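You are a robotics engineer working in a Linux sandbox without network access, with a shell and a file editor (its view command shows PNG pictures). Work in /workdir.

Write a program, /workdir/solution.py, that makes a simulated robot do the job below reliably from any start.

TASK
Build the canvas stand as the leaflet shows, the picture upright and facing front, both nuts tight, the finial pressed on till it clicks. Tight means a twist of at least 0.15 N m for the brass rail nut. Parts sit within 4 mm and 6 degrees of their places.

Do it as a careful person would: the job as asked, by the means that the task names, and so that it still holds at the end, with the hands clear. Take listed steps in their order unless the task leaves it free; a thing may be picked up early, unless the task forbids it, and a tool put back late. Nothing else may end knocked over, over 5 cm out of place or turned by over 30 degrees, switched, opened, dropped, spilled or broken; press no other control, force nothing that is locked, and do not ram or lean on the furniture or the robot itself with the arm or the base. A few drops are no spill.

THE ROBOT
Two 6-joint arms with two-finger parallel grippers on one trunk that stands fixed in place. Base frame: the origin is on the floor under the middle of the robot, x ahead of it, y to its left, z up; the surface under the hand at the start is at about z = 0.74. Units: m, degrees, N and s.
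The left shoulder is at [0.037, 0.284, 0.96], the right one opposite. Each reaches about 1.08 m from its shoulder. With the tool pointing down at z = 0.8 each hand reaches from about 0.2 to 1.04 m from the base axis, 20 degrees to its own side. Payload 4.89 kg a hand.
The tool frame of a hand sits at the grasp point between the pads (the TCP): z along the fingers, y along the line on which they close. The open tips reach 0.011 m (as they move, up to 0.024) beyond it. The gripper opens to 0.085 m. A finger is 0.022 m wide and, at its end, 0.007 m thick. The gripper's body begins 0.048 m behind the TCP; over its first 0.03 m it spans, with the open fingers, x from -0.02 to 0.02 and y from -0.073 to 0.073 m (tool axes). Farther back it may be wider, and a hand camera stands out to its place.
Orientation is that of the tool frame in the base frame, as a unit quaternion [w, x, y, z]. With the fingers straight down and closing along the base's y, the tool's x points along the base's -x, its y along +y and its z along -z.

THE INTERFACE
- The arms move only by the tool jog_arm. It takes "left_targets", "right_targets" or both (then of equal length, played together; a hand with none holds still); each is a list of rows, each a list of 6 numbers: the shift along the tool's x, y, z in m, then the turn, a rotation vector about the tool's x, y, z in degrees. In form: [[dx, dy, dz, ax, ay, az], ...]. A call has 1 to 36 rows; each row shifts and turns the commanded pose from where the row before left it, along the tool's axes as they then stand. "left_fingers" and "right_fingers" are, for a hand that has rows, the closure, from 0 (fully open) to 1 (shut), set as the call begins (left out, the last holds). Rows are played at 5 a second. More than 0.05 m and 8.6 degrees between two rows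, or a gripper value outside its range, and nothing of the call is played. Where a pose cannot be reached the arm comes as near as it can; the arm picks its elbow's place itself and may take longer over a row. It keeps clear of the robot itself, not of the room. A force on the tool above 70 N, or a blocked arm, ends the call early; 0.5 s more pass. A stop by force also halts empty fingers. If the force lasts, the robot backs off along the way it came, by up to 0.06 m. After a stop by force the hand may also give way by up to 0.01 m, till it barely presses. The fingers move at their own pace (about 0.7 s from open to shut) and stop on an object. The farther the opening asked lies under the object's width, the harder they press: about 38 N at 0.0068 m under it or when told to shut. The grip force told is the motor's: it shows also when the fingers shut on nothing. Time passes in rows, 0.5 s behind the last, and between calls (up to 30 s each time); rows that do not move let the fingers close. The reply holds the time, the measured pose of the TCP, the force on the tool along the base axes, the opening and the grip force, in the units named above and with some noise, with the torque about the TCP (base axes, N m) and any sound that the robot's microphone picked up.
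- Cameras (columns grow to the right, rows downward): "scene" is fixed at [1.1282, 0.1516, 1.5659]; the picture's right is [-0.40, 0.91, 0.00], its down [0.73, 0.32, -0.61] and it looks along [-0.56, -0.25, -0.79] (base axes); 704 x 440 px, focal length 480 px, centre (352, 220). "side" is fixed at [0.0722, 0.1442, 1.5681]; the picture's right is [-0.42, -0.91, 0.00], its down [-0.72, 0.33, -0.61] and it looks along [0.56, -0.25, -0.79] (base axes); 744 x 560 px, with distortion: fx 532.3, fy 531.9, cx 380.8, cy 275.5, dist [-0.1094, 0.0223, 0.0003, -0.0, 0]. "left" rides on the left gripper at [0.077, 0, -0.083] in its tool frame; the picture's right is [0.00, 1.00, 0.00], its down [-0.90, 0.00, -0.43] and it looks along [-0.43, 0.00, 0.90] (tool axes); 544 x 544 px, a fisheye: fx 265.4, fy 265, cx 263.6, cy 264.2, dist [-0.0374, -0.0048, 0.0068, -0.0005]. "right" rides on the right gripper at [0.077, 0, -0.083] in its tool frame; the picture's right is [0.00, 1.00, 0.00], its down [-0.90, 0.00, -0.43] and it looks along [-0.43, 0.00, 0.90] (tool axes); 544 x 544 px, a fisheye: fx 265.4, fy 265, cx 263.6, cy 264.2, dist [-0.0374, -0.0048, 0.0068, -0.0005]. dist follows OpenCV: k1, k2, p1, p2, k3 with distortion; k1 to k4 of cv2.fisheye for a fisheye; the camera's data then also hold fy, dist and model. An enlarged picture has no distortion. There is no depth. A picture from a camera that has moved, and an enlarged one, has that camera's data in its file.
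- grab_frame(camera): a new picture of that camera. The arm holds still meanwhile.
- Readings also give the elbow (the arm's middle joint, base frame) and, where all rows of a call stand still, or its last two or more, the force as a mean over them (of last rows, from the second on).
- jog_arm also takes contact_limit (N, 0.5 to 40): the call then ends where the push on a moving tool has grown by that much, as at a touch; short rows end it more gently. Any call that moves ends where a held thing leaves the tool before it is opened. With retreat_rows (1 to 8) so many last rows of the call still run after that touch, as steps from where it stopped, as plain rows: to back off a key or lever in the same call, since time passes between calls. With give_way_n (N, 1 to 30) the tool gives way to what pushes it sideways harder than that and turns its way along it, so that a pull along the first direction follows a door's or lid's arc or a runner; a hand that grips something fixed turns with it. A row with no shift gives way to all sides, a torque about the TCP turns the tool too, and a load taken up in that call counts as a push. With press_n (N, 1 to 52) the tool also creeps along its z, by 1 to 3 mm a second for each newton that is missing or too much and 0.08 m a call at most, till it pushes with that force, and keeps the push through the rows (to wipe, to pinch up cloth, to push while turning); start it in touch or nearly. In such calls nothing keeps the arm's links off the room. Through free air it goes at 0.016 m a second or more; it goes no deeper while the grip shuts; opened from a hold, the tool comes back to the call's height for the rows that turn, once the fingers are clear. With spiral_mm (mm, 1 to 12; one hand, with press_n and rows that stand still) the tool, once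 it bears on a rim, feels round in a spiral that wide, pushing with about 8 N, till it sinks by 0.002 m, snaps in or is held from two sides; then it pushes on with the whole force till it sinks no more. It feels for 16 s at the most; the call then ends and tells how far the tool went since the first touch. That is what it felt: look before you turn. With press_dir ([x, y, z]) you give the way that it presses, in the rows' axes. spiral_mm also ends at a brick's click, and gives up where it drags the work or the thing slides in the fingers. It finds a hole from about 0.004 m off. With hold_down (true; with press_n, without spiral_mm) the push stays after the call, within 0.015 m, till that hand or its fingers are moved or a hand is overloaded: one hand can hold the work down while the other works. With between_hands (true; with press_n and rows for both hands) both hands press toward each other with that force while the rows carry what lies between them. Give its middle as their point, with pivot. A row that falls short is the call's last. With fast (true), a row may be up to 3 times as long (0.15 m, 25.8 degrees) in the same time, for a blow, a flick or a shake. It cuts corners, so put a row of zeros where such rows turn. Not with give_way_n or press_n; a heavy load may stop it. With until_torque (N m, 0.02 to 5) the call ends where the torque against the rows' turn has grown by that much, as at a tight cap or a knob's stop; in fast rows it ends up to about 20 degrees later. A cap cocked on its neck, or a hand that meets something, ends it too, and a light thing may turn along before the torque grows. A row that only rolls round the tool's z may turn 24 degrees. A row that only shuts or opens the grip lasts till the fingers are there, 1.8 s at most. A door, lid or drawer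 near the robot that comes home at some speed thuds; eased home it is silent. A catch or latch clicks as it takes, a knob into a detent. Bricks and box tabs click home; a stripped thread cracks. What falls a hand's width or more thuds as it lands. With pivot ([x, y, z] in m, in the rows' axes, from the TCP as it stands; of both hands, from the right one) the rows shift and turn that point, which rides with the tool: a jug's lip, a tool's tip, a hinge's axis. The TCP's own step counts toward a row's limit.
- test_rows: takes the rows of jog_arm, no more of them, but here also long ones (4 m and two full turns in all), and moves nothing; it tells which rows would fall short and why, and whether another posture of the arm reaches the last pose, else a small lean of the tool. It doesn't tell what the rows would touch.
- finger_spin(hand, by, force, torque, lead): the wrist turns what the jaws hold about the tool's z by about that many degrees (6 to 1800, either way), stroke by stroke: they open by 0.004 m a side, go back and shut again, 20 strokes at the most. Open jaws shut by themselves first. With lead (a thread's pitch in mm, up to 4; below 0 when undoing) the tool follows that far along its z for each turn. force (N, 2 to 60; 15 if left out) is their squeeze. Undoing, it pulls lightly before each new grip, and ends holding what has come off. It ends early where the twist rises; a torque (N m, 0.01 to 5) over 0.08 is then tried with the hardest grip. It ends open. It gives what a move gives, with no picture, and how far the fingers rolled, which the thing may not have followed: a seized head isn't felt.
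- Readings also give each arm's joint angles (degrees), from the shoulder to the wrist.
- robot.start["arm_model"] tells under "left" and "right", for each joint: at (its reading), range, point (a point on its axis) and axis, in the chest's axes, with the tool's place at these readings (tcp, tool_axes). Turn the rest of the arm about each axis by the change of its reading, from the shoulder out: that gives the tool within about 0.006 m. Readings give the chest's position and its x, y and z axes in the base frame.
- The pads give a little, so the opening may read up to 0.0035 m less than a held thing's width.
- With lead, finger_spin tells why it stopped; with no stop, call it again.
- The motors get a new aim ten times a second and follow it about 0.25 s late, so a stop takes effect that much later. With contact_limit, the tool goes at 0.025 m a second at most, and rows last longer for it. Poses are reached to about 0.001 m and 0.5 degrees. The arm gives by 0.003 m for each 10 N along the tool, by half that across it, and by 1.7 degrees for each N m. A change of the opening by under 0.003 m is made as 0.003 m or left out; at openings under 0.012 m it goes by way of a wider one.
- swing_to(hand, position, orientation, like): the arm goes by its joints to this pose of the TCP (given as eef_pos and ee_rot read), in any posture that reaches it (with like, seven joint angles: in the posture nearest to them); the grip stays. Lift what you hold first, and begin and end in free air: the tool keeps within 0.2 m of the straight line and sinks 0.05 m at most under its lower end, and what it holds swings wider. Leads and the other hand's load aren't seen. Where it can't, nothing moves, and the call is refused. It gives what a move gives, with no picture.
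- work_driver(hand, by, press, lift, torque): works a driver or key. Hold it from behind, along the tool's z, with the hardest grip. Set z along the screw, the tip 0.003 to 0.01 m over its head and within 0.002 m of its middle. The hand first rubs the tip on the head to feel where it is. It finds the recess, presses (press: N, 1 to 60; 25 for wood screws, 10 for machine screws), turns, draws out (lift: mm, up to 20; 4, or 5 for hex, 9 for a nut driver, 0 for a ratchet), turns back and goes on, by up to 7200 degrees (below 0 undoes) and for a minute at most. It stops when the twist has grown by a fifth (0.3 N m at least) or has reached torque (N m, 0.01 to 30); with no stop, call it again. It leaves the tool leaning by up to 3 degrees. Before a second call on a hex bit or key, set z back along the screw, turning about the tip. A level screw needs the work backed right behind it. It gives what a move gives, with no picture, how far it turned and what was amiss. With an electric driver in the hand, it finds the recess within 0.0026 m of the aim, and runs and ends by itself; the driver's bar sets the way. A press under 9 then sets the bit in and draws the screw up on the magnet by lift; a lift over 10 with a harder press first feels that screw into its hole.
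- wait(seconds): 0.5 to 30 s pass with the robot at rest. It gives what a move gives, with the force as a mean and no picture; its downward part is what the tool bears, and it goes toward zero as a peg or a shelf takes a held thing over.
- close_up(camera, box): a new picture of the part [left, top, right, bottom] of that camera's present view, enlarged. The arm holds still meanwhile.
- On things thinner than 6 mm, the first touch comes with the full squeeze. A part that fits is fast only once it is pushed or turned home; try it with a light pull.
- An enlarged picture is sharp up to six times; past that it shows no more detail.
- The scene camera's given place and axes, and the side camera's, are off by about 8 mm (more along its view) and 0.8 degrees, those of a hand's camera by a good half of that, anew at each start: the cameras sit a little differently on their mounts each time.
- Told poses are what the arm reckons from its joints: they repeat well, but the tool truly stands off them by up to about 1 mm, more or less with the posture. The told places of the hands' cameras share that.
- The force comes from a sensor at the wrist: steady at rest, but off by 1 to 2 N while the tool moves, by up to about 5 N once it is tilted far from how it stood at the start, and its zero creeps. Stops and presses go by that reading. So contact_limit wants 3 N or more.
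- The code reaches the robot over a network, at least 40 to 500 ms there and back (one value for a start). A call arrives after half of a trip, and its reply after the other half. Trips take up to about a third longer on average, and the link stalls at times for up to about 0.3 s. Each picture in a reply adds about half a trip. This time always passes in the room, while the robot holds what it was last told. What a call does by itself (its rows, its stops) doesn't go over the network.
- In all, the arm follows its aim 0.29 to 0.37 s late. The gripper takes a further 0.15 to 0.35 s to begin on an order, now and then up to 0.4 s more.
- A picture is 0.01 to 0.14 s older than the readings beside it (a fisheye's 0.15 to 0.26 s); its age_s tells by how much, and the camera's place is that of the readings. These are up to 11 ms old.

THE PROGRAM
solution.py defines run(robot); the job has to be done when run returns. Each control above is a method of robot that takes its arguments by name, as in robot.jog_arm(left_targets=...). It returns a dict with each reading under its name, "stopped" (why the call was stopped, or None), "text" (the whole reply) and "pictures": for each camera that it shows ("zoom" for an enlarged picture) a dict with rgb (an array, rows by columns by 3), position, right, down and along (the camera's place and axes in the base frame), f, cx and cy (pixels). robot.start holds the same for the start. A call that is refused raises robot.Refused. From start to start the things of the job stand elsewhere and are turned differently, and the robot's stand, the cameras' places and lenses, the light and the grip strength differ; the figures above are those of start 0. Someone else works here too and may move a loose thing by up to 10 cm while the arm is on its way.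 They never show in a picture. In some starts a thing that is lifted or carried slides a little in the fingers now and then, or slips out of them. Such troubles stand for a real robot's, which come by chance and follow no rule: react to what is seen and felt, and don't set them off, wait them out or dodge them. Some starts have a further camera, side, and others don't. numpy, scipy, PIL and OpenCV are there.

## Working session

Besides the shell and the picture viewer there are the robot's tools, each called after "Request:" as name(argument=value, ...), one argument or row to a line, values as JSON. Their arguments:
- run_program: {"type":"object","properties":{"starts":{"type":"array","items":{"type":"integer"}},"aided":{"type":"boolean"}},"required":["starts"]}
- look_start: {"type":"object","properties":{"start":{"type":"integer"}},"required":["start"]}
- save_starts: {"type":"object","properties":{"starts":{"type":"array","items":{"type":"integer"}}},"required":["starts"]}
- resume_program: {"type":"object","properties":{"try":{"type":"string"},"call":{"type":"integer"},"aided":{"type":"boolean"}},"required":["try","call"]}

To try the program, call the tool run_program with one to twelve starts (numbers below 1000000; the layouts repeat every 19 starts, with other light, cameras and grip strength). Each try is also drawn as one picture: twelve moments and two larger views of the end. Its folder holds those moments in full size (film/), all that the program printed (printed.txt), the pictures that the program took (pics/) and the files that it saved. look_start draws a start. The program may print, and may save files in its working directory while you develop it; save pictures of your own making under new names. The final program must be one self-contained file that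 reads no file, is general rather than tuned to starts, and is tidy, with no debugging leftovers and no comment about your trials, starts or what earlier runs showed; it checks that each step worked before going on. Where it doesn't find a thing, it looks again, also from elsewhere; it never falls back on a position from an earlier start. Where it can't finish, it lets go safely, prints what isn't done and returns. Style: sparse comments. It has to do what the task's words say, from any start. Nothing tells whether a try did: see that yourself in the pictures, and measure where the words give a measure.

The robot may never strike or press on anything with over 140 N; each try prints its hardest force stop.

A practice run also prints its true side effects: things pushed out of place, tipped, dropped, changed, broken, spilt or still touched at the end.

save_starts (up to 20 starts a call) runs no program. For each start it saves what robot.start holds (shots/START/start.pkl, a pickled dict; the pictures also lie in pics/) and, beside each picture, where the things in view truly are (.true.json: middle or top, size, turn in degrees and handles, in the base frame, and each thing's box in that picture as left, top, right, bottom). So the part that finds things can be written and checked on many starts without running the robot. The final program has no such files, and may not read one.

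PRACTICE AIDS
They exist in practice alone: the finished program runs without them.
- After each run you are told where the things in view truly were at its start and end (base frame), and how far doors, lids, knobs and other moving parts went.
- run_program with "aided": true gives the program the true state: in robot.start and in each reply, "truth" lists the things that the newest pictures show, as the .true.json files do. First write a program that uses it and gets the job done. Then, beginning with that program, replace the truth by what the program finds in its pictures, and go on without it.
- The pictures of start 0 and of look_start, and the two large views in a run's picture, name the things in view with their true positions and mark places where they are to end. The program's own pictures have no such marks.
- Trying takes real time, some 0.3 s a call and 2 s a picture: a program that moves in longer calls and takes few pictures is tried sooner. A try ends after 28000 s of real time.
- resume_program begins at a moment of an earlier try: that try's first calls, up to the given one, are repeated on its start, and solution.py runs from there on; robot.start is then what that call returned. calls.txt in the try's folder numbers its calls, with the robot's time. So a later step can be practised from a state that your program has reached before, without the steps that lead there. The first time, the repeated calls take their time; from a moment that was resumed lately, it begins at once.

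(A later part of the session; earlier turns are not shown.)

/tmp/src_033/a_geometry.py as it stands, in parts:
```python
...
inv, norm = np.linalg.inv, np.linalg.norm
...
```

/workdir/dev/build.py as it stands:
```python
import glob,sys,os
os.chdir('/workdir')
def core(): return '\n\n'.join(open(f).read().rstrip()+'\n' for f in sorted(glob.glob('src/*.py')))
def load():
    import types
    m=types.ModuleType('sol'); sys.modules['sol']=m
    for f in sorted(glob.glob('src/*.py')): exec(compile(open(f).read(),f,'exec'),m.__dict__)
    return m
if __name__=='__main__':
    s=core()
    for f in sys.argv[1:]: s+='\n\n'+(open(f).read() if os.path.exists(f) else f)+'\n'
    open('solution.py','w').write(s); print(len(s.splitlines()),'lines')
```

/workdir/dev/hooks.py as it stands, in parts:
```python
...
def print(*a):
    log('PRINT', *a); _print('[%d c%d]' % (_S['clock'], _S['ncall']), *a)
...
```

View /workdir/runs/033_start1049/film.png

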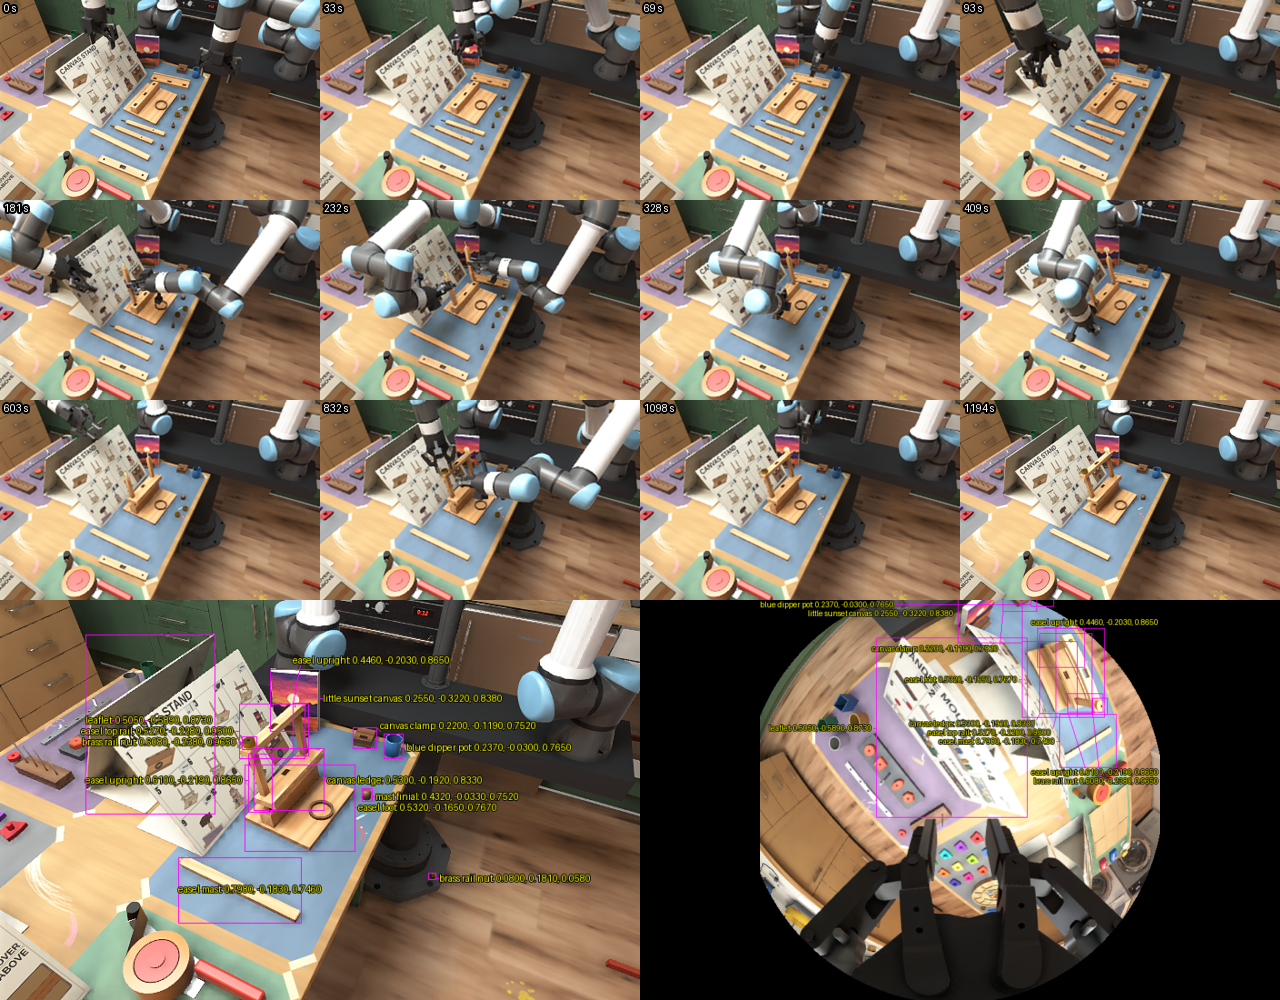

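```bash
cd /workdir && ls runs/033_start1049/pics/*.png | tail -17; cat dev/mont.py; python3 dev/mont.py 4 $(ls runs/033_start1049/pics/*.png | tail -16) | tail -1; cat runs/033_start1049/pics/387_zoom.json
```

```text
runs/033_start1049/pics/344_zoom.png
runs/033_start1049/pics/348_zoom.png
runs/033_start1049/pics/350_zoom.png
runs/033_start1049/pics/360_zoom.png
runs/033_start1049/pics/362_zoom.png
runs/033_start1049/pics/365_zoom.png
runs/033_start1049/pics/370_zoom.png
runs/033_start1049/pics/372_zoom.png
runs/033_start1049/pics/377_zoom.png
runs/033_start1049/pics/385_zoom.png
runs/033_start1049/pics/387_zoom.png
runs/033_start1049/pics/397_zoom.png
runs/033_start1049/pics/398_zoom.png
runs/033_start1049/pics/401_zoom.png
runs/033_start1049/pics/404_zoom.png
runs/033_start1049/pics/405_zoom.png
runs/033_start1049/pics/406_zoom.png
import sys
from PIL import Image
fs=sys.argv[2:]; n=int(sys.argv[1]); S=1800//n
W=Image.new('RGB',(S*n,S*((len(fs)+n-1)//n)))
for k,f in enumerate(fs):
    i=Image.open(f); s=S/max(i.size); i=i.resize((int(i.width*s),int(i.height*s)),Image.LANCZOS); W.paste(i,(S*(k%n),S*(k//n)))
W.save('/tmp/m.png')
{"position": [0.4025, -0.1161, 0.8791], "right": [-0.3448, -0.9387, 0.0017], "down": [-0.8478, 0.3121, 0.4287], "along": [-0.403, 0.1463, -0.9035], "f": 1498.5, "cx": 212.5, "cy": 159.7, "age_s": 0.199}
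```

View /tmp/m.png

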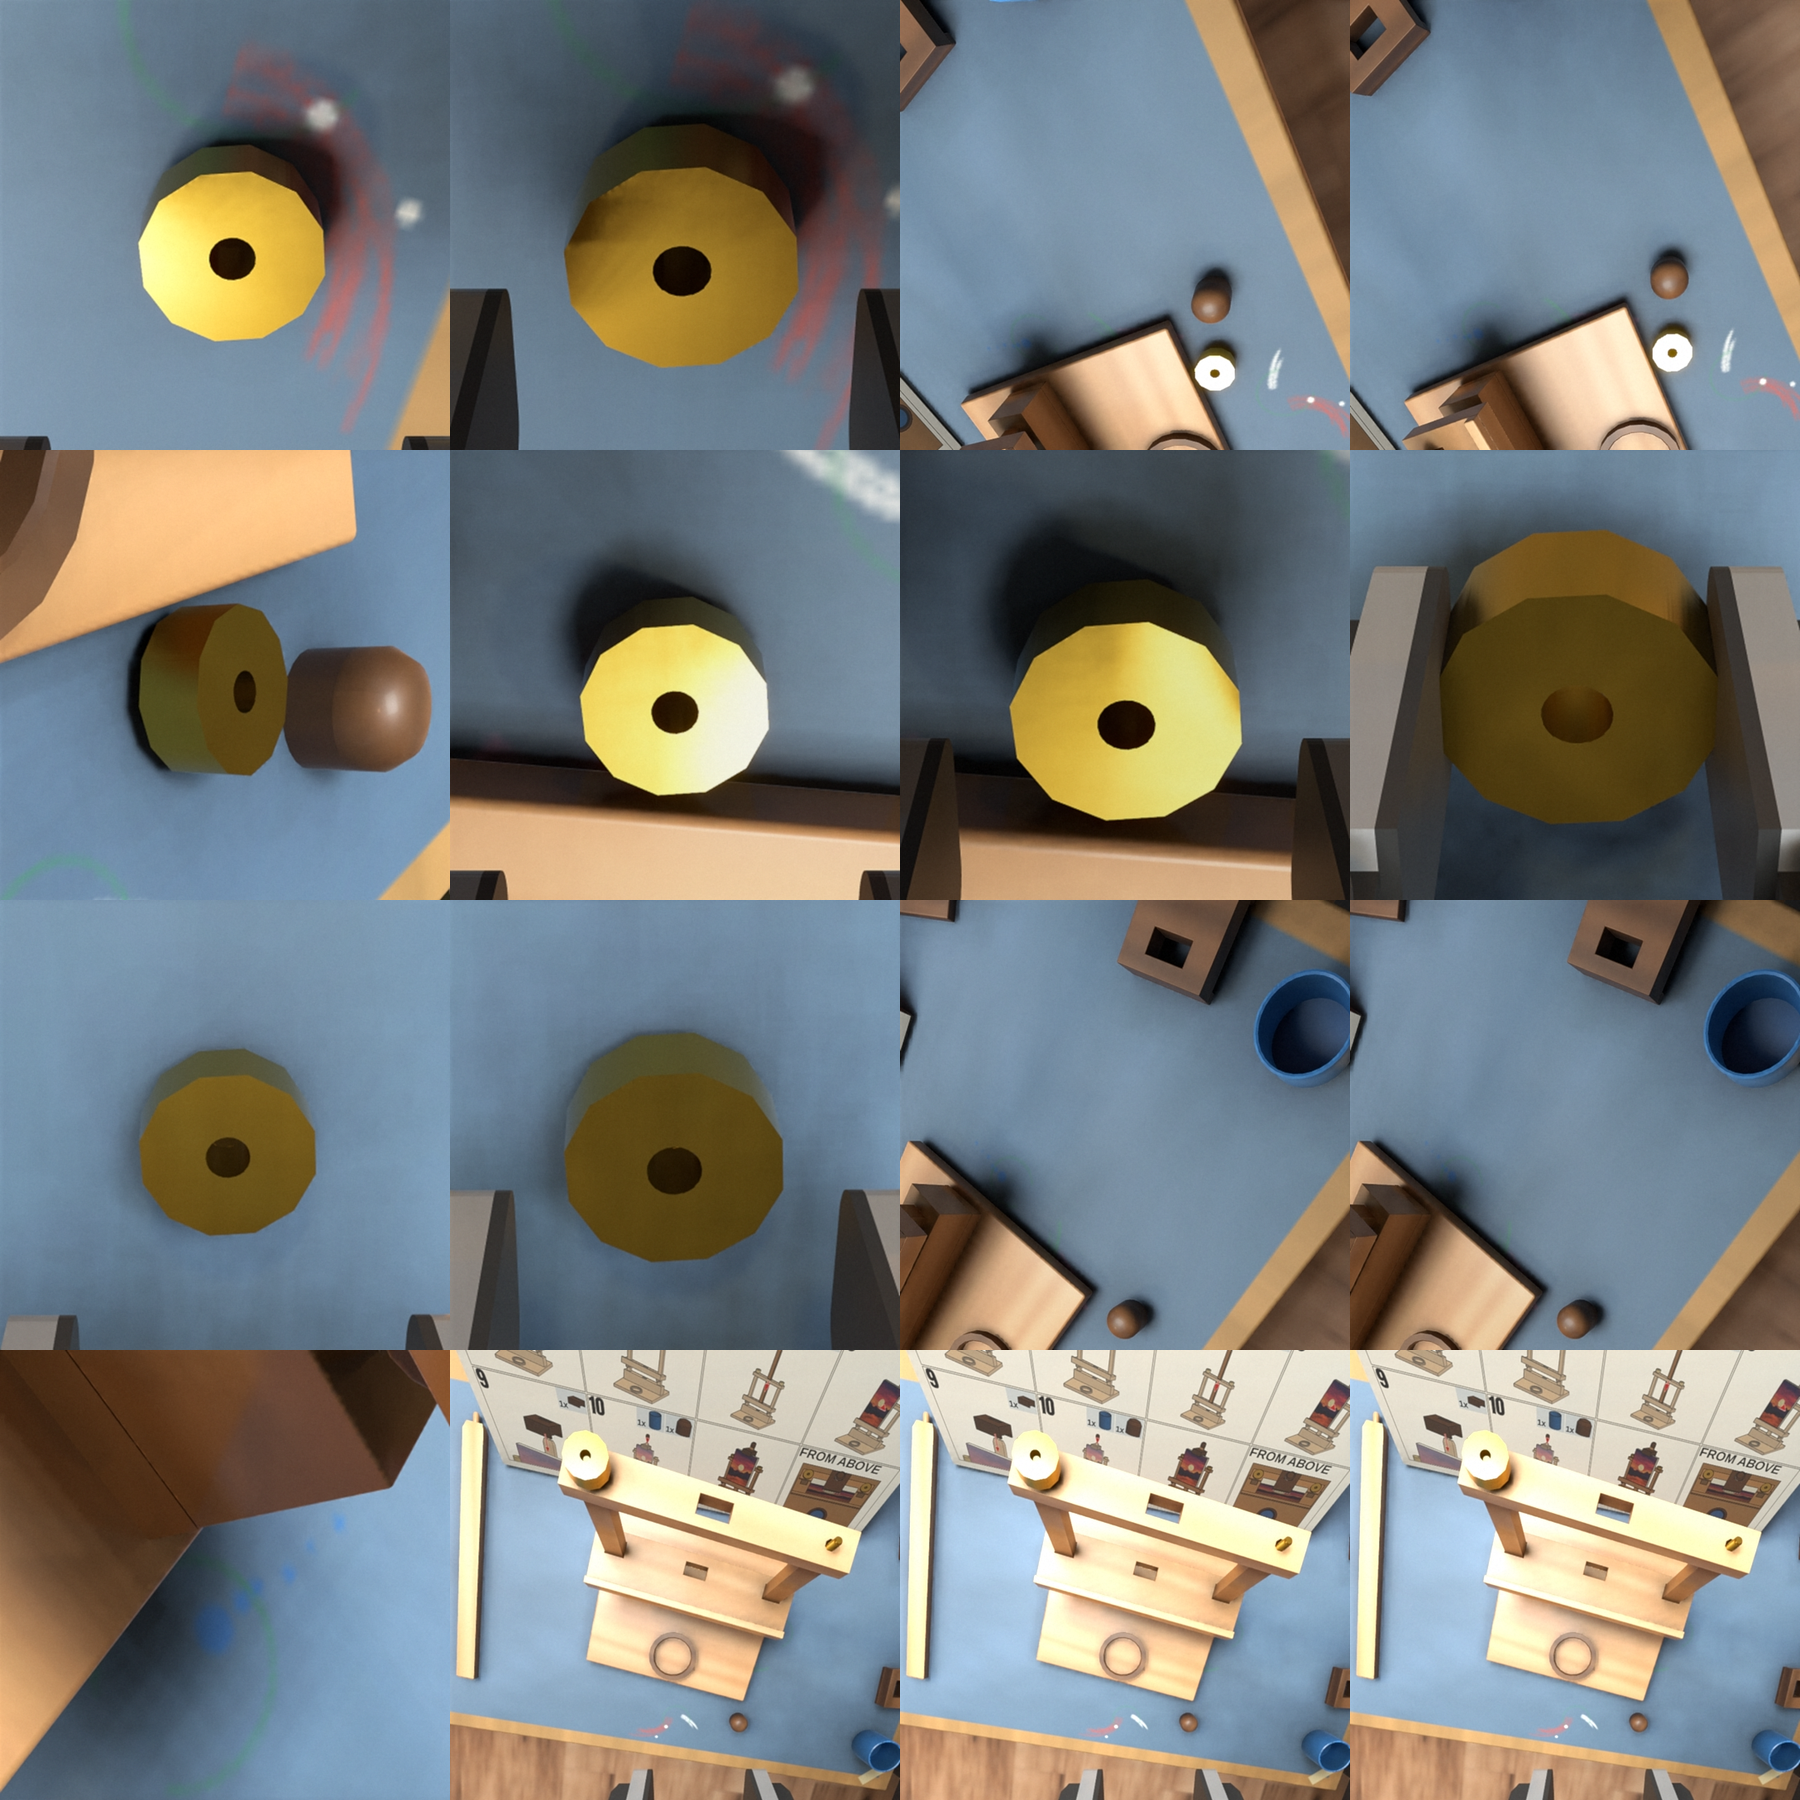

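```bash
cd /workdir && cat > /tmp/chk.py <<'E'
import re,numpy as np
ends={
1048:"F .589 .019 .767 -175;U .674 -.019 .865 -177;P .51 -.017 .814 0;U .511 -.033 .865 -176;P .673 -.002 .814 0;L .592 -.007 .833 -175;R .594 -.042 .951 5;M .593 -.034 .909 -175;C .591 -.015 .927 -175;K .594 -.042 1.02 -175;O .584 .075 .781 0;N .513 -.051 .965 0;N .676 -.037 .965 0;I .595 -.062 1.057 0",
1050:"F .556 -.177 .767 178;U .473 -.221 .865 178;P .637 -.209 .814 0;U .637 -.226 .865 178;P .474 -.204 .814 0;L .556 -.204 .833 178;R .555 -.24 .951 178;M .555 -.232 .908 178;C .556 -.213 .927 178;K .555 -.24 1.019 179;O .558 -.121 .781 0;N .636 -.244 .965 0;N .473 -.24 .965 0;I .554 -.26 1.057 0",
1051:"F .649 -.023 .767 -179;U .732 -.067 .865 180;P .568 -.053 .814 0;U .568 -.069 .865 180;P .732 -.051 .814 0;L .65 -.05 .833 -179;R .65 -.085 .951 1;M .65 -.077 .909 -179;C .65 -.057 .928 -179;K .65 -.084 1.02 -179;O .649 .034 .781 0;N .732 -.086 .965 0;N .569 -.088 .965 0;I .65 -.104 1.057 0",
1052:"F .643 -.018 .767 -178;U .727 -.061 .865 -179;P .563 -.051 .814 0;U .564 -.067 .865 -178;P .726 -.044 .814 0;L .644 -.045 .833 -178;R .646 -.08 .951 2;M .646 -.072 .909 -178;C .645 -.053 .928 -178;K .646 -.08 1.019 -177;O .642 .037 .781 0;N .727 -.079 .965 0;N .565 -.085 .965 0;I .647 -.1 1.057 0",
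1053:"F .58 -.075 .767 -173;U .667 -.111 .865 -174;P .502 -.114 .814 0;U .504 -.131 .865 -174;P .665 -.093 .814 0;L .583 -.102 .833 -173;R .587 -.137 .951 7;M .586 -.129 .908 -173;C .585 -.11 .927 -173;K .588 -.137 1.019 -173;O .573 -.019 .781 0;N .669 -.129 .965 0;N .506 -.149 .965 0;I .59 -.157 1.057 0",
1054:"F .611 -.129 .767 177;U .69 -.179 .865 176;P .528 -.153 .814 0;U .527 -.17 .865 176;P .691 -.162 .814 0;L .61 -.156 .833 177;R .608 -.191 .951 -3;M .608 -.183 .909 177;C .609 -.164 .927 177;K .609 -.19 1.02 177;O .615 -.073 .781 0;N .689 -.197 .965 0;N .526 -.188 .965 0;I .607 -.21 1.057 0",
1055:"F .699 -.122 .767 -180;U .782 -.167 .865 180;P .617 -.152 .814 0;U .617 -.169 .865 180;P .782 -.151 .814 0;L .7 -.149 .833 -180;R .7 -.185 .951 -180;M .7 -.176 .908 -180;C .7 -.157 .928 -179;K .7 -.184 1.019 -179;O .699 -.066 .781 0;N .618 -.187 .965 0;N .782 -.186 .965 0;I .7 -.204 1.057 0",
1056:"F .634 -.117 .767 -179;U .717 -.161 .865 -180;P .716 -.144 .814 0;U .553 -.164 .865 -180;P .553 -.148 .814 0;L .635 -.144 .833 -179;R .635 -.179 .951 -179;M .635 -.171 .909 -179;C .635 -.151 .928 -179;K .635 -.179 1.019 -179;O .633 -.06 .781 0;N .717 -.179 .965 0;N .553 -.182 .965 0;I .636 -.199 1.057 0",
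1057:"F .555 -.086 .767 -178;U .639 -.128 .865 -179;P .639 -.111 .814 0;U .476 -.135 .865 -178;P .475 -.118 .814 0;L .557 -.113 .833 -177;R .558 -.148 .951 3;M .558 -.14 .909 -177;C .558 -.121 .927 -177;K .559 -.148 1.02 -177;O .553 -.031 .781 0;N .476 -.153 .965 0;N .64 -.146 .965 0;I .559 -.168 1.057 0",
1058:"F .652 -.001 .767 -179;U .734 -.046 .865 -180;P .734 -.03 .814 0;U .571 -.048 .865 -180;P .571 -.031 .814 0;L .652 -.028 .833 -179;R .653 -.064 .951 1;M .652 -.055 .909 -179;C .653 -.036 .927 -180;K .653 -.063 1.019 -179;O .651 .055 .781 0;N .571 -.066 .965 0;N .734 -.065 .965 0;I .653 -.083 1.057 0"}
rows={}
for s,t in ends.items():
    it=[x.split() for x in t.split(';')]
    f=np.array(it[0][1:4],float)*1000; a=np.radians(float(it[0][4]))
    R=np.array([[np.cos(a),np.sin(a),0],[-np.sin(a),np.cos(a),0],[0,0,1]])
    for x in it[1:]:
        p=R@(np.array(x[1:4],float)*1000-f)
        k=x[0]+('' if x[0] not in 'UPN' else '+' if p[0]>0 else '-')
        rows.setdefault(k,[]).append(p)
for k,v in rows.items():
    v=np.array(v); m=np.median(v,0); print(k,m.round(1),'max dev',np.linalg.norm(v-m,axis=1).max().round(1))
E
python3 /tmp/chk.py | tail -20
python3 - <<'E' | tail -1
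from PIL import Image
ss=[1048,1050,1051,1052,1053,1054,1055,1056,1057,1058]
import glob
W=Image.new('RGB',(4*450,3*420))
for k,s in enumerate(ss):
    f=sorted(glob.glob(f'/workdir/runs/033_start{s}/pics/*.png'))[-1]
    i=Image.open(f); r=min(450/i.width,420/i.height); W.paste(i.resize((int(i.width*r),int(i.height*r)),Image.LANCZOS),(450*(k%4),420*(k//4)))
W.save('/tmp/m.png')
E
```

```text
U- [-82.2  45.6  98. ] max dev 1.3
P+ [81.5 29.2 47. ] max dev 1.1
U+ [81.8 45.9 98. ] max dev 1.3
P- [-82.1  28.8  47. ] max dev 1.7
L [-0.5 27.  66. ] max dev 1.0
R [-1.00e-01  6.21e+01  1.84e+02] max dev 1.5
M [-1.00e-01  5.40e+01  1.42e+02] max dev 1.6
C [ -0.6  35.  160. ] max dev 1.8
K [ -0.6  62.  252. ] max dev 1.6
O [  0.  -56.1  14. ] max dev 1.4
N+ [ 81.5  63.9 198. ] max dev 2.1
N- [-81.9  63.9 198. ] max dev 1.8
I [ -0.4  82.  290. ] max dev 1.7
```

View /tmp/m.png

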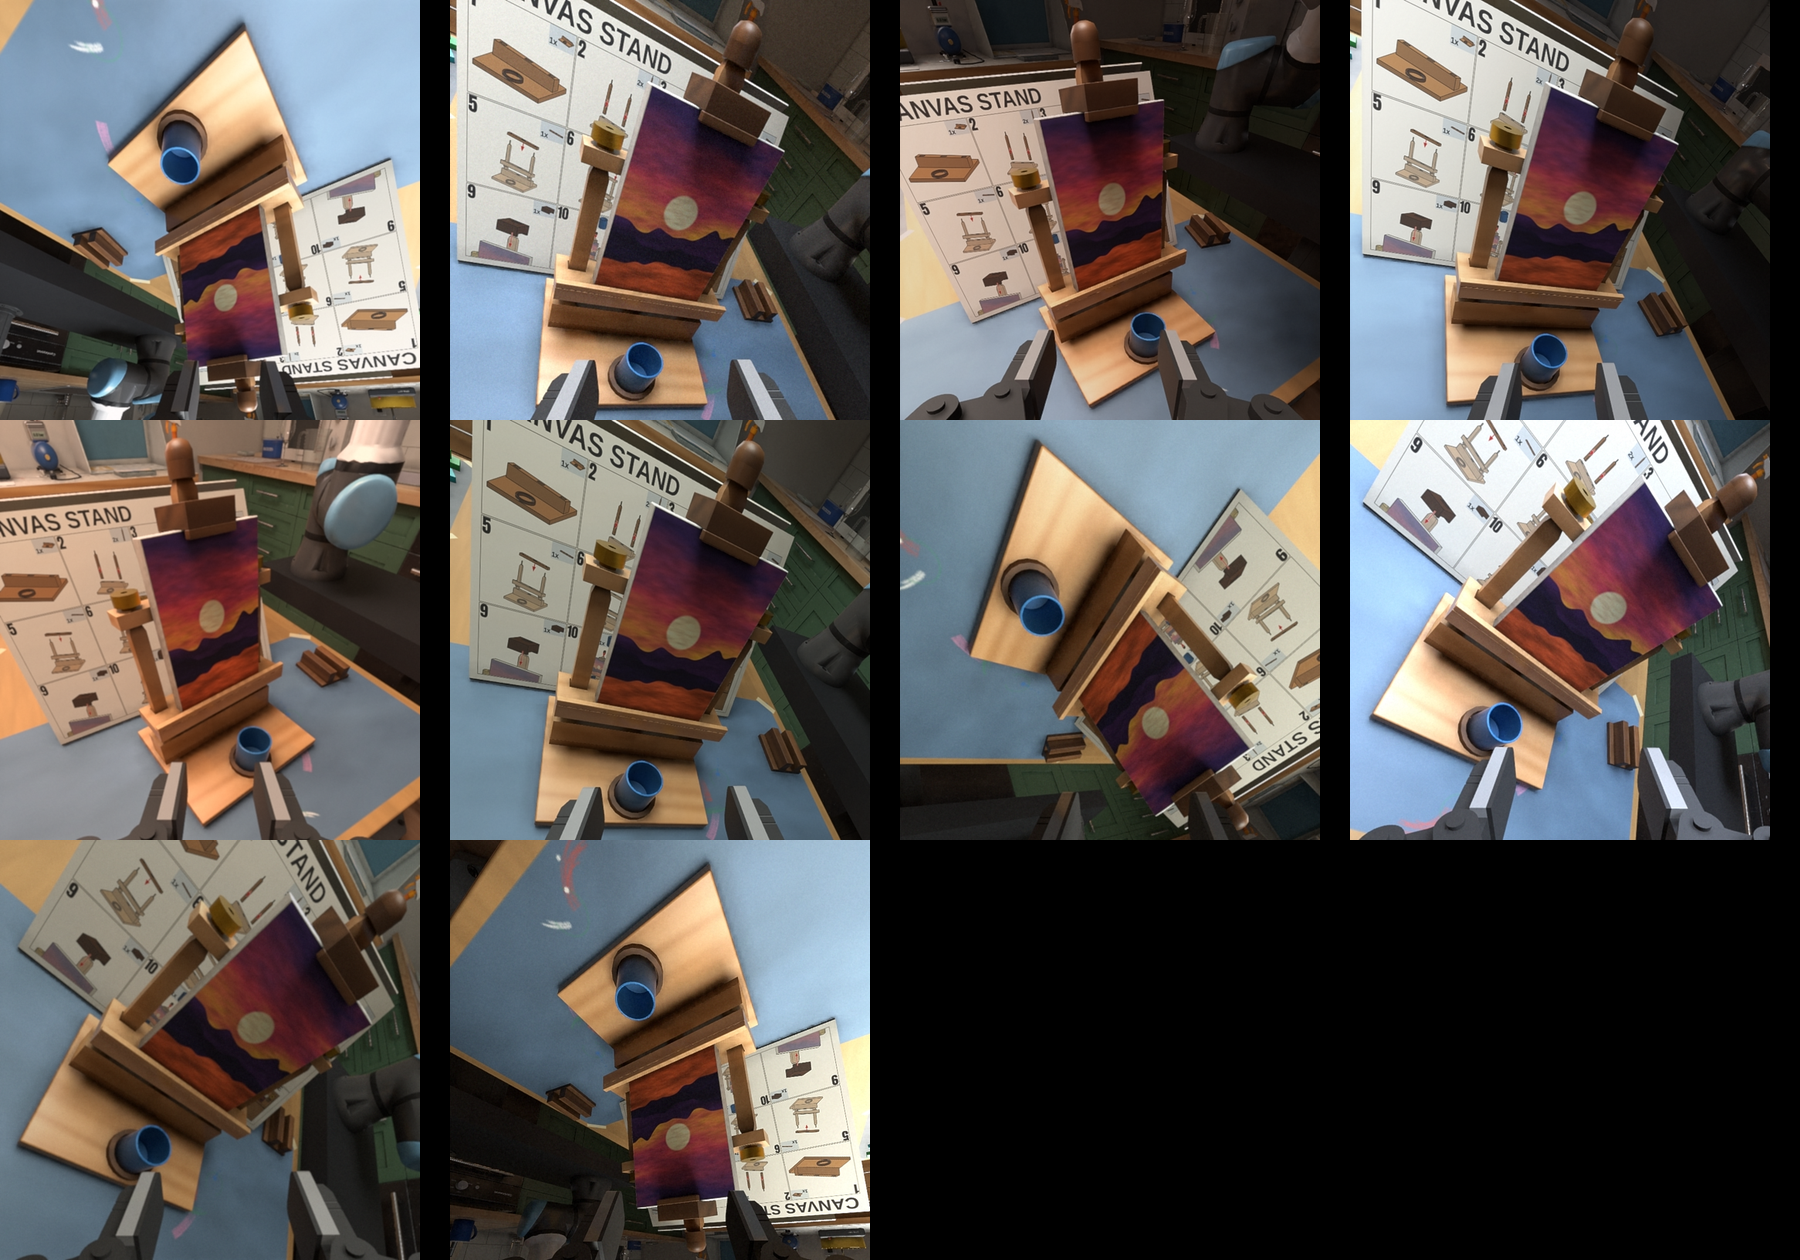

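View /workdir/runs/033_start1056/film.png

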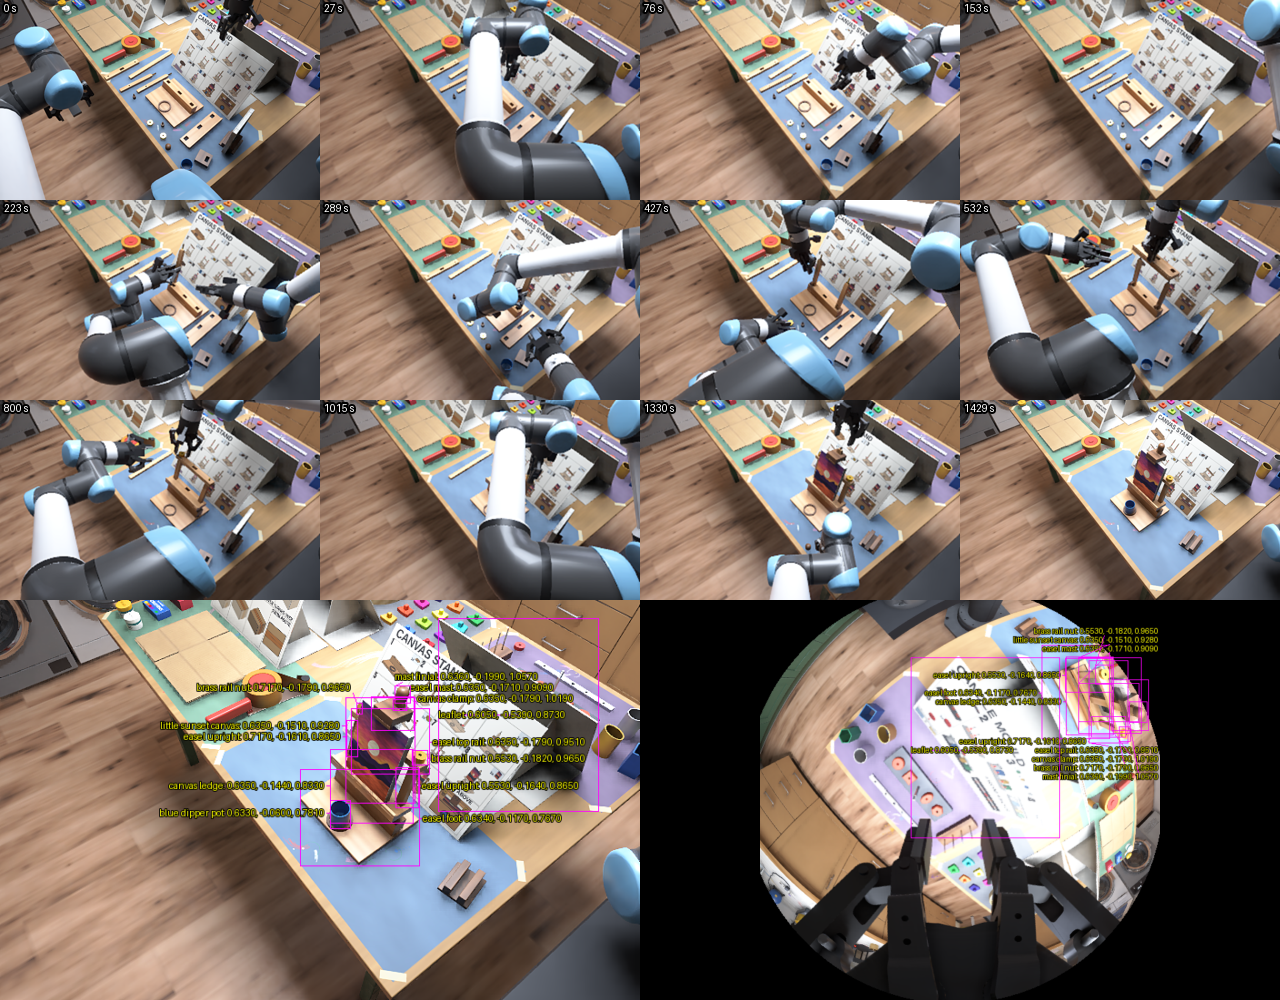

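```bash
cd /workdir && cat dev/off.py; cat dev/hooks.py; for n in 397 398 401 404; do cat runs/033_start1049/pics/${n}_zoom.json; echo; done; ls shots | head -50
```

```text
"""offline helpers: m = module with hooks; mock robot"""
import sys,pickle,os,numpy as np,cv2,time; sys.tracebacklimit=6
sys.path.insert(0,'/workdir/dev')
import build,truth
m=build.load(); m.OFFLINE=True
exec(compile(open('/workdir/dev/hooks.py').read(),'dev/hooks.py','exec'),m.__dict__)
for f in ('hooks2',):
    if os.path.exists(f'/workdir/dev/{f}.py'): exec(compile(open(f'/workdir/dev/{f}.py').read(),f,'exec'),m.__dict__)
from scipy.spatial.transform import Rotation as Rot
class Mock:
    def __init__(s,k=0): s.start=truth.start(k); s.r=dict(s.start); s.r.update(stopped=None,text='',clock=0); s.rows=0
    def jog_arm(s,**k):
        for a in s.cell.arms:
            if a.name+'_targets' not in k: continue
            T=a.T@m.inv(a.trim); rows=k[a.name+'_targets']; assert 1<=len(rows)<=36
            for r in rows:
                r=np.array(r,float); assert m.norm(r[:3])<=.05 and m.norm(r[3:])<=8.6,r
                T=T@m.twist(r*np.repeat([1000,1],3))
            q=a.solve(T)[0]
            if np.isfinite(q).all(): s.r[a.name+'_joint angles']=np.insert(q,2,0)
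            s.r[a.name+'_eef_pos']=T[:3,3]/1000; s.r[a.name+'_ee_rot']=np.roll(Rot.from_matrix(T[:3,:3]).as_quat(),1)
            s.r['clock']+=len(rows)*.2+.8
            if a.name+'_fingers' in k: s.r[a.name+'_gripper_width']=.0855*(1-k[a.name+'_fingers'])
        return s.r
def cell(k=0):
    r=Mock(k); c=getattr(m,'Job',m.Cell)(r); r.cell=c; return c
def view(c,run,i,state=True,tools=None):
    d=pickle.load(open(f'/workdir/runs/{run}/v{i:03d}.pkl','rb')); p=dict(d['picture']); p['rgb']=cv2.imdecode(p['png'],1)
    if state: m.load_state(c,d['state'])
    else:
        for a,e in zip(c.arms,d['state']['arms']): a.T,a.q,a.width=e['T'],e['q'],e['width']
    a=c.arms[d['arm']=='right']
    v=m.View(a,p,tools or {x:m.Body(x.T) for x in c.arms},a.solids()[7:-2]+c.other(a).solids()); v.id=i; return v
def from_truth(c,k):
    c.things=[]; L=truth.load(k); out=[]
    foot=[t for t in L if t['name']=='easel foot'][0]
    L.sort(key=lambda t:(t is not foot,t['name']!='leaflet',abs(t['centre'][1]-foot['centre'][1])))
    nl=0
    for t in L:
        n=t['name'].split()[-1]; s=m.SHAPES[n]; x,y=np.array(t['centre'][:2])*1000
        if n=='leaflet':
            nl+=1
            if nl>1: continue
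        T=m.shift(x,y,0)@m.turn(0,0,t['yaw'])
        if n in('upright','mast'): T=T@m.shift(0,0,s.corners[:,1].max())@m.turn(-90,0,0)@m.shift(*-s.middle)
        else: T=T@s.rests[0]
        c.things.append(m.Thing(s,T,c.table))
    c.foot=c.things[0]; c.leaflet=c.things[1]; lf=c.things[1].T
    fx,fy=c.foot.T[:2,3]
    c.mat=m.box((-360,360),(-175,175),(-1,1),m.shift(fx,fy+50,0)@m.turn(0,0,180))
    return c
def show(ims,out='/tmp/o.png',cols=3,scale=1,labels=None):
    from sheet import sheet; from PIL import Image
    sheet([Image.fromarray(i) for i in ims],out,cols,scale,labels)
# ---- dev hooks (not in the final program)
import pickle as _pk, time as _tm, os as _os, traceback as _tb
np.set_printoptions(precision=1, suppress=True, linewidth=220)
_LOG = open('log.txt', 'w') if not globals().get('OFFLINE') else None
_S = dict(clock=0, nv=0, nf=0, ncall=0, cell=None, t0=_tm.time())
def log(*a):
    t = '%6.1f c%d ' % (_S['clock'], _S['ncall']) + ' '.join(str(x) for x in a)
    if _LOG: _LOG.write(t + '\n'); _LOG.flush()
    else: __import__("builtins").print(t)
def tname(b):
    return b.shape.name if hasattr(b, 'shape') else getattr(b, 'name', 'lens' if isinstance(b.parent, Arm) else 'tool')
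def dump_state(c):
    def ref(p): return ('arm', p.name) if isinstance(p, Arm) else ('table',) if p is c.table else ('thing', c.things.index(p))
    return dict(slack=c.slack, fisheye=[{k: v for k, v in a.fisheye.items() if k != 'rgb'} for a in c.arms], table=c.table.T, mat=tuple(c.mat), clutter=[tuple(s) for s in c.clutter],
                things=[dict(name=t.shape.name, T=t.T, parent=ref(t.parent), up=t.up, level=t.level, seat=t.seat and 1 + c.seats.index(t.seat)) for t in c.things],
                arms=[dict(T=a.T, q=a.q, width=a.width, lens=a.lens.T, trim=a.trim, grasp=a.grasp and tuple(a.grasp)) for a in c.arms])
def load_state(c, d, arms=True):
    c.table.T = d['table']; c.mat = Solid(*d['mat']); c.clutter = [Solid(*s) for s in d['clutter']]
    c.things = [Thing(SHAPES[t['name']], t['T'], c.table) for t in d['things']]
    c.leaflet = c.things[1] if c.things else None; c.foot = c.things[0] if c.things else None; c.slack = d.get('slack', c.slack); c.seats = leaflet_steps(c.foot) if c.foot else []
    for a, e in zip(c.arms, d['arms']):
        a.lens.T = e['lens']; a.grasp = e['grasp'] and Grip(*e['grasp']); a.held = None
        if arms: a.T, a.q, a.width, a.trim = e['T'], e['q'], e['width'], e['trim']
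    for t, e in zip(c.things, d['things']):
        p = e['parent']; t.up, t.level = e['up'], e['level']
        if p[0] == 'arm': t.parent = c.arms[p[1] == 'right']; t.parent.held = t
        if p[0] == 'thing': t.parent = c.things[p[1]]
        if e['seat']:
            t.seat = c.seats[e['seat'] - 1]; t.seat.part = t
def overlay(view, things, around, reach=0.9):
    im = cv2.resize(view.raw, None, fx=1.5, fy=1.5, interpolation=cv2.INTER_CUBIC)
    for t in things:
        e = view.visible(t, around)
        if len(e) < 1: continue
        m = view.match(t.chain(view.tools)[-1][1], e, reach)
        for uv, g in zip(view.project(m.points), m.good):
            cv2.circle(im, tuple(int(((x + .5) * 1.5 - .5) * 8) for x in uv), 11, (0, 255, 0) if g else (255, 0, 60), -1, 16, 3)
    return im
def save_jpg(name, im): cv2.imwrite(name, im[..., ::-1], [1, 88])
_vi = View.__init__
def _vinit(self, arm, picture, tools, hands):
    _vi(self, arm, picture, tools, hands); self.raw = np.ascontiguousarray(picture['rgb']); self.id = _S['nv']; _S['nv'] += 1; _S['ncall'] += 1
    if _LOG:
        d = {k: v for k, v in picture.items() if k != 'rgb'}; d['png'] = cv2.imencode('.png', self.raw)[1]
        _pk.dump(dict(picture=d, arm=arm.name, state=dump_state(arm.cell)), open('v%03d.pkl' % self.id, 'wb'))
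        log('view', self.id, arm.name, 'f', self.f, 'eye', self.camera[:3, 3], 'faint %.1f' % self.faint, 'cam-tcp', offset(arm.T, self.told)[:3])
View.__init__ = _vinit
_fit = fit; _quiet = [0]
def fit(views, things, knobs, around, *a, **k):
    t0 = _tm.process_time(); before = [kn.body.T for kn in knobs]; r = _fit(views, things, knobs, around, *a, **k)
    if not _quiet[0]:
        log('fit', _S['nf'], 'views', [v.id for v in views], ' '.join('%s(%.2f %.2f %d)' % (tname(t), *r[t]) for t in things), '%.1fs' % (_tm.process_time() - t0))
        log('      ', ' '.join('%s%s' % (tname(kn.body), np.array2string(kn.value(), precision=2, floatmode='fixed', sign='+').replace(' ', ',')) for kn in knobs))
        if _LOG:
            for v in views: save_jpg('f%03d_%03d.jpg' % (_S['nf'], v.id), overlay(v, things, around))
        _S['nf'] += 1
    return r
_loc = Cell.locate
def _locate(self, shape, views, area, known, *a, **k):
    t0 = _tm.process_time(); _quiet[0] += 1
    try: t, s = _loc(self, shape, views, area, known, *a, **k)
    finally: _quiet[0] -= 1
    log('locate', shape.name, [v.id for v in views], '(%.2f %.2f %d)' % tuple(s), t and t.middle, t and t.pose[:3, 0].round(2).tolist(), t and t.up, '%.1fs' % (_tm.process_time() - t0))
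    return t, s
Cell.locate = _locate
_call = Cell.call
def _ccall(self, tool, **k):
    _S['cell'] = self; r = _call(self, tool, **k)
    if tool == 'close_up':
        if 'heard' in r['text']: log('   close_up', r['text'][-200:])
        return r
    _S['clock'] = r['clock']; _S['ncall'] += 1
    h = k.get('hand') or ('left' if 'left_targets' in k else 'right'); a = self.arms[h == 'right']
    rows = np.array(k.get(h + '_targets', [[0] * 6])); extra = {x: y for x, y in k.items() if 'targets' not in x}
    tail = [l for l in r['text'].split('\n') if not l.startswith(('left_', 'right_', 'chest', 'clock')) and 'joints allow a turn' not in l]
    log('  ', tool, h[0], len(rows), 'd', rows[:, :3].sum(0) * 1000, extra or '', '->', a.T[:3, 3], 'F', a.force, 'M', r[h + '_wrist_torque'], 'w %.1f/%.0f' % (a.width, a.squeeze),
        ' '.join(tail).replace('the force on the tool changed by as much as was asked; the commanded pose now lies on the row\'s line, as far along as the tool got', 'TOUCH'))
    return r
Cell.call = _ccall
def wrap(cls, name, show=lambda self, r, *a, **k: ''):
    f = getattr(cls, name)
    def g(self, *a, **k):
        t0 = _tm.process_time()
        try: r = f(self, *a, **k)
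        except Trouble as e:
            log('!!', name, type(e).__name__, e); raise
        log(name, show(self, r, *a, **k), '%.1fs' % (_tm.process_time() - t0)); return r
    setattr(cls, name, g)
wrap(Cell, 'vantage', lambda s, r, *a, **k: '%s %s' % (r[0].name, r[1].round()))
wrap(Arm, 'route', lambda s, r, *a, **k: '%s %d legs' % (s.name, len(r)))
wrap(Cell, 'find_mat', lambda s, r, *a, **k: '%s %s' % (s.mat.T[:3, 3], s.mat.half))

def _mv(s, mv, *a, **k):
    P = mv.part.pose @ mv.spin @ mv.grip.T
    return '%s %s cost %.1f w %.0f at %s z %s cam %s skew %d stop %s' % (mv.part.shape.name, mv.arm.name, mv.cost, mv.grip.width, mv.grip.T[:3, 3], P[:3, 2], P[:3, 0], mv.skew, mv.stop is not None and (carry(mv.stop, mv.part.shape.middle), mv.stop[2, :3], mv.stroke and mv.stroke[2:]))
wrap(Planner, 'plan', _mv)
def _rel(s, r, arm, seat, *a, **k):
    return '%s seat->part ' % (r,) + np.array2string(offset(seat.pose, arm.held.pose), precision=2) + ' slid %s foot %s' % (offset(arm.grasp.T, inv(arm.held.T)), s.foot.T[:3, 3])
wrap(Job, 'measure', _rel)
wrap(Job, 'find_on_seat', lambda s, r, seat, part, *a: '%s %s seat->part %s holds %s' % (part.shape.name, r, np.array2string(offset(seat.pose, part.pose), precision=2), seat.holds(part, 3, 2)))
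wrap(Job, 'regrip', _mv)
wrap(Job, 'review', lambda s, r: str([x.shape.name for x in r]) + ''.join('\n   %-8s seat %s foot %s' % (x.shape.name, offset(x.pose, x.part.pose), offset(s.foot.pose @ x.nominal, x.part.pose)) for x in s.seats))
for _n in ('grasp', 'set_down', 'thread', 'sight', 'refind', 'find_stand', 'unload', 'approach', 'orient', 'recover', 'drag', 'rake'): wrap(Job, _n)
for _n in ('screw', 'click'): wrap(Job, _n, lambda s, r, *a: str(r))
wrap(Arm, 'travel', lambda s, r, *a, **k: s.name)
_refit = refit
def refit(views, knobs, around, *a):
    t0 = _tm.process_time(); _quiet[0] += 1; t = knobs[0].body; before = t.T
    try: r = _refit(views, knobs, around, *a)
    finally: _quiet[0] -= 1
    log('refit', _S['nf'], 'views', [v.id for v in views], '%s(%.2f %.2f %d)' % (tname(t), *r), 'by', offset(before @ knobs[0].pivot, t.T @ knobs[0].pivot), '%.1fs' % (_tm.process_time() - t0))
    if _LOG and (not sure(r) or len(knobs) == 1):
        for v in views: save_jpg('f%03d_%03d.jpg' % (_S['nf'], v.id), overlay(v, [t], around))
    _S['nf'] += 1
    return r
_step = Job.step
def _jstep(self, seat):
    k = self.seats.index(seat)
    if seat.part: return
    if k >= globals().get('UPTO', 99): raise Trouble('dev stop')
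    if k == 0: mark(self, 0)
    _step(self, seat); mark(self, k + 1)
Job.step = _jstep
_build = Job.build
def _jbuild(self):
    try: _build(self)
    except Trouble: raise
    except Exception: log(_tb.format_exc()); _print('EXC', _tb.format_exc()[-300:]); raise
Job.build = _jbuild
_print = print
def print(*a):
    log('PRINT', *a); _print('[%d c%d]' % (_S['clock'], _S['ncall']), *a)
def mark(c, name):
    _pk.dump(dict(dump_state(c), call=_S['ncall']), open('state_%s.pkl' % name, 'wb')); log('== MARK', name, 'call', _S['ncall'])
def resumed(robot, blob):
    import base64, types
    d = _pk.loads(base64.b64decode(blob)); _S['ncall'] = d['call']
    start = dict(robot.start); start['pictures'] = {n: dict(f, rgb=np.zeros((544, 544, 3), np.uint8)) for n, f in zip(('left', 'right'), d['fisheye'])}
    class R:
        def __getattr__(s, n): return start if n == 'start' else getattr(robot, n)
    c = Job(R()); load_state(c, d); return c

_pic = picture
def picture(view, canvas):
    r = _pic(view, canvas); log('picture', view.id, r); return r

_run = run
def run(robot):
    global Job
    try:
        if 'BLOB' in globals():
            c = resumed(robot, BLOB); c.survey = lambda: None
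            globals()['leaflet_steps'] = lambda foot: c.seats
            Job = lambda robot: c
        _run(robot)
    except Exception as e:
        log(_tb.format_exc()); _print('EXC', repr(e))
    _print(_S['clock'], 'calls', _S['ncall'], 'cpu %.0f wall %.0f' % (_tm.process_time(), _tm.time() - _S['t0']))
{"position": [0.2648, 0.0235, 1.0868], "right": [-0.4548, 0.7849, -0.4207], "down": [0.7588, 0.5889, 0.2782], "along": [0.4661, -0.1927, -0.8635], "f": 656.4, "cx": 234.8, "cy": 507.6, "age_s": 0.232}
{"position": [0.2648, 0.0235, 1.0868], "right": [-0.4547, 0.785, -0.4207], "down": [0.7588, 0.5888, 0.2783], "along": [0.4661, -0.1927, -0.8635], "f": 656.4, "cx": 234.8, "cy": 507.6, "age_s": 0.233}
{"position": [0.4995, -0.1011, 0.8925], "right": [-0.5943, -0.4957, 0.6333], "down": [-0.5008, 0.8442, 0.1909], "along": [-0.6293, -0.2037, -0.7501], "f": 1504.8, "cx": 266.1, "cy": 636.0, "age_s": 0.191}
{"position": [0.5342, -0.1593, 1.2117], "right": [-0.9853, -0.1705, 0.0146], "down": [-0.1582, 0.94, 0.3021], "along": [-0.0653, 0.2954, -0.9532], "f": 421.3, "cx": 283.5, "cy": 452.6, "age_s": 0.195}
0
1
10
1000
11
12
13
14
16
17
18
19
2
20
21
3
33
34
36
4
5
5003
53
6
7
72
8
9
```

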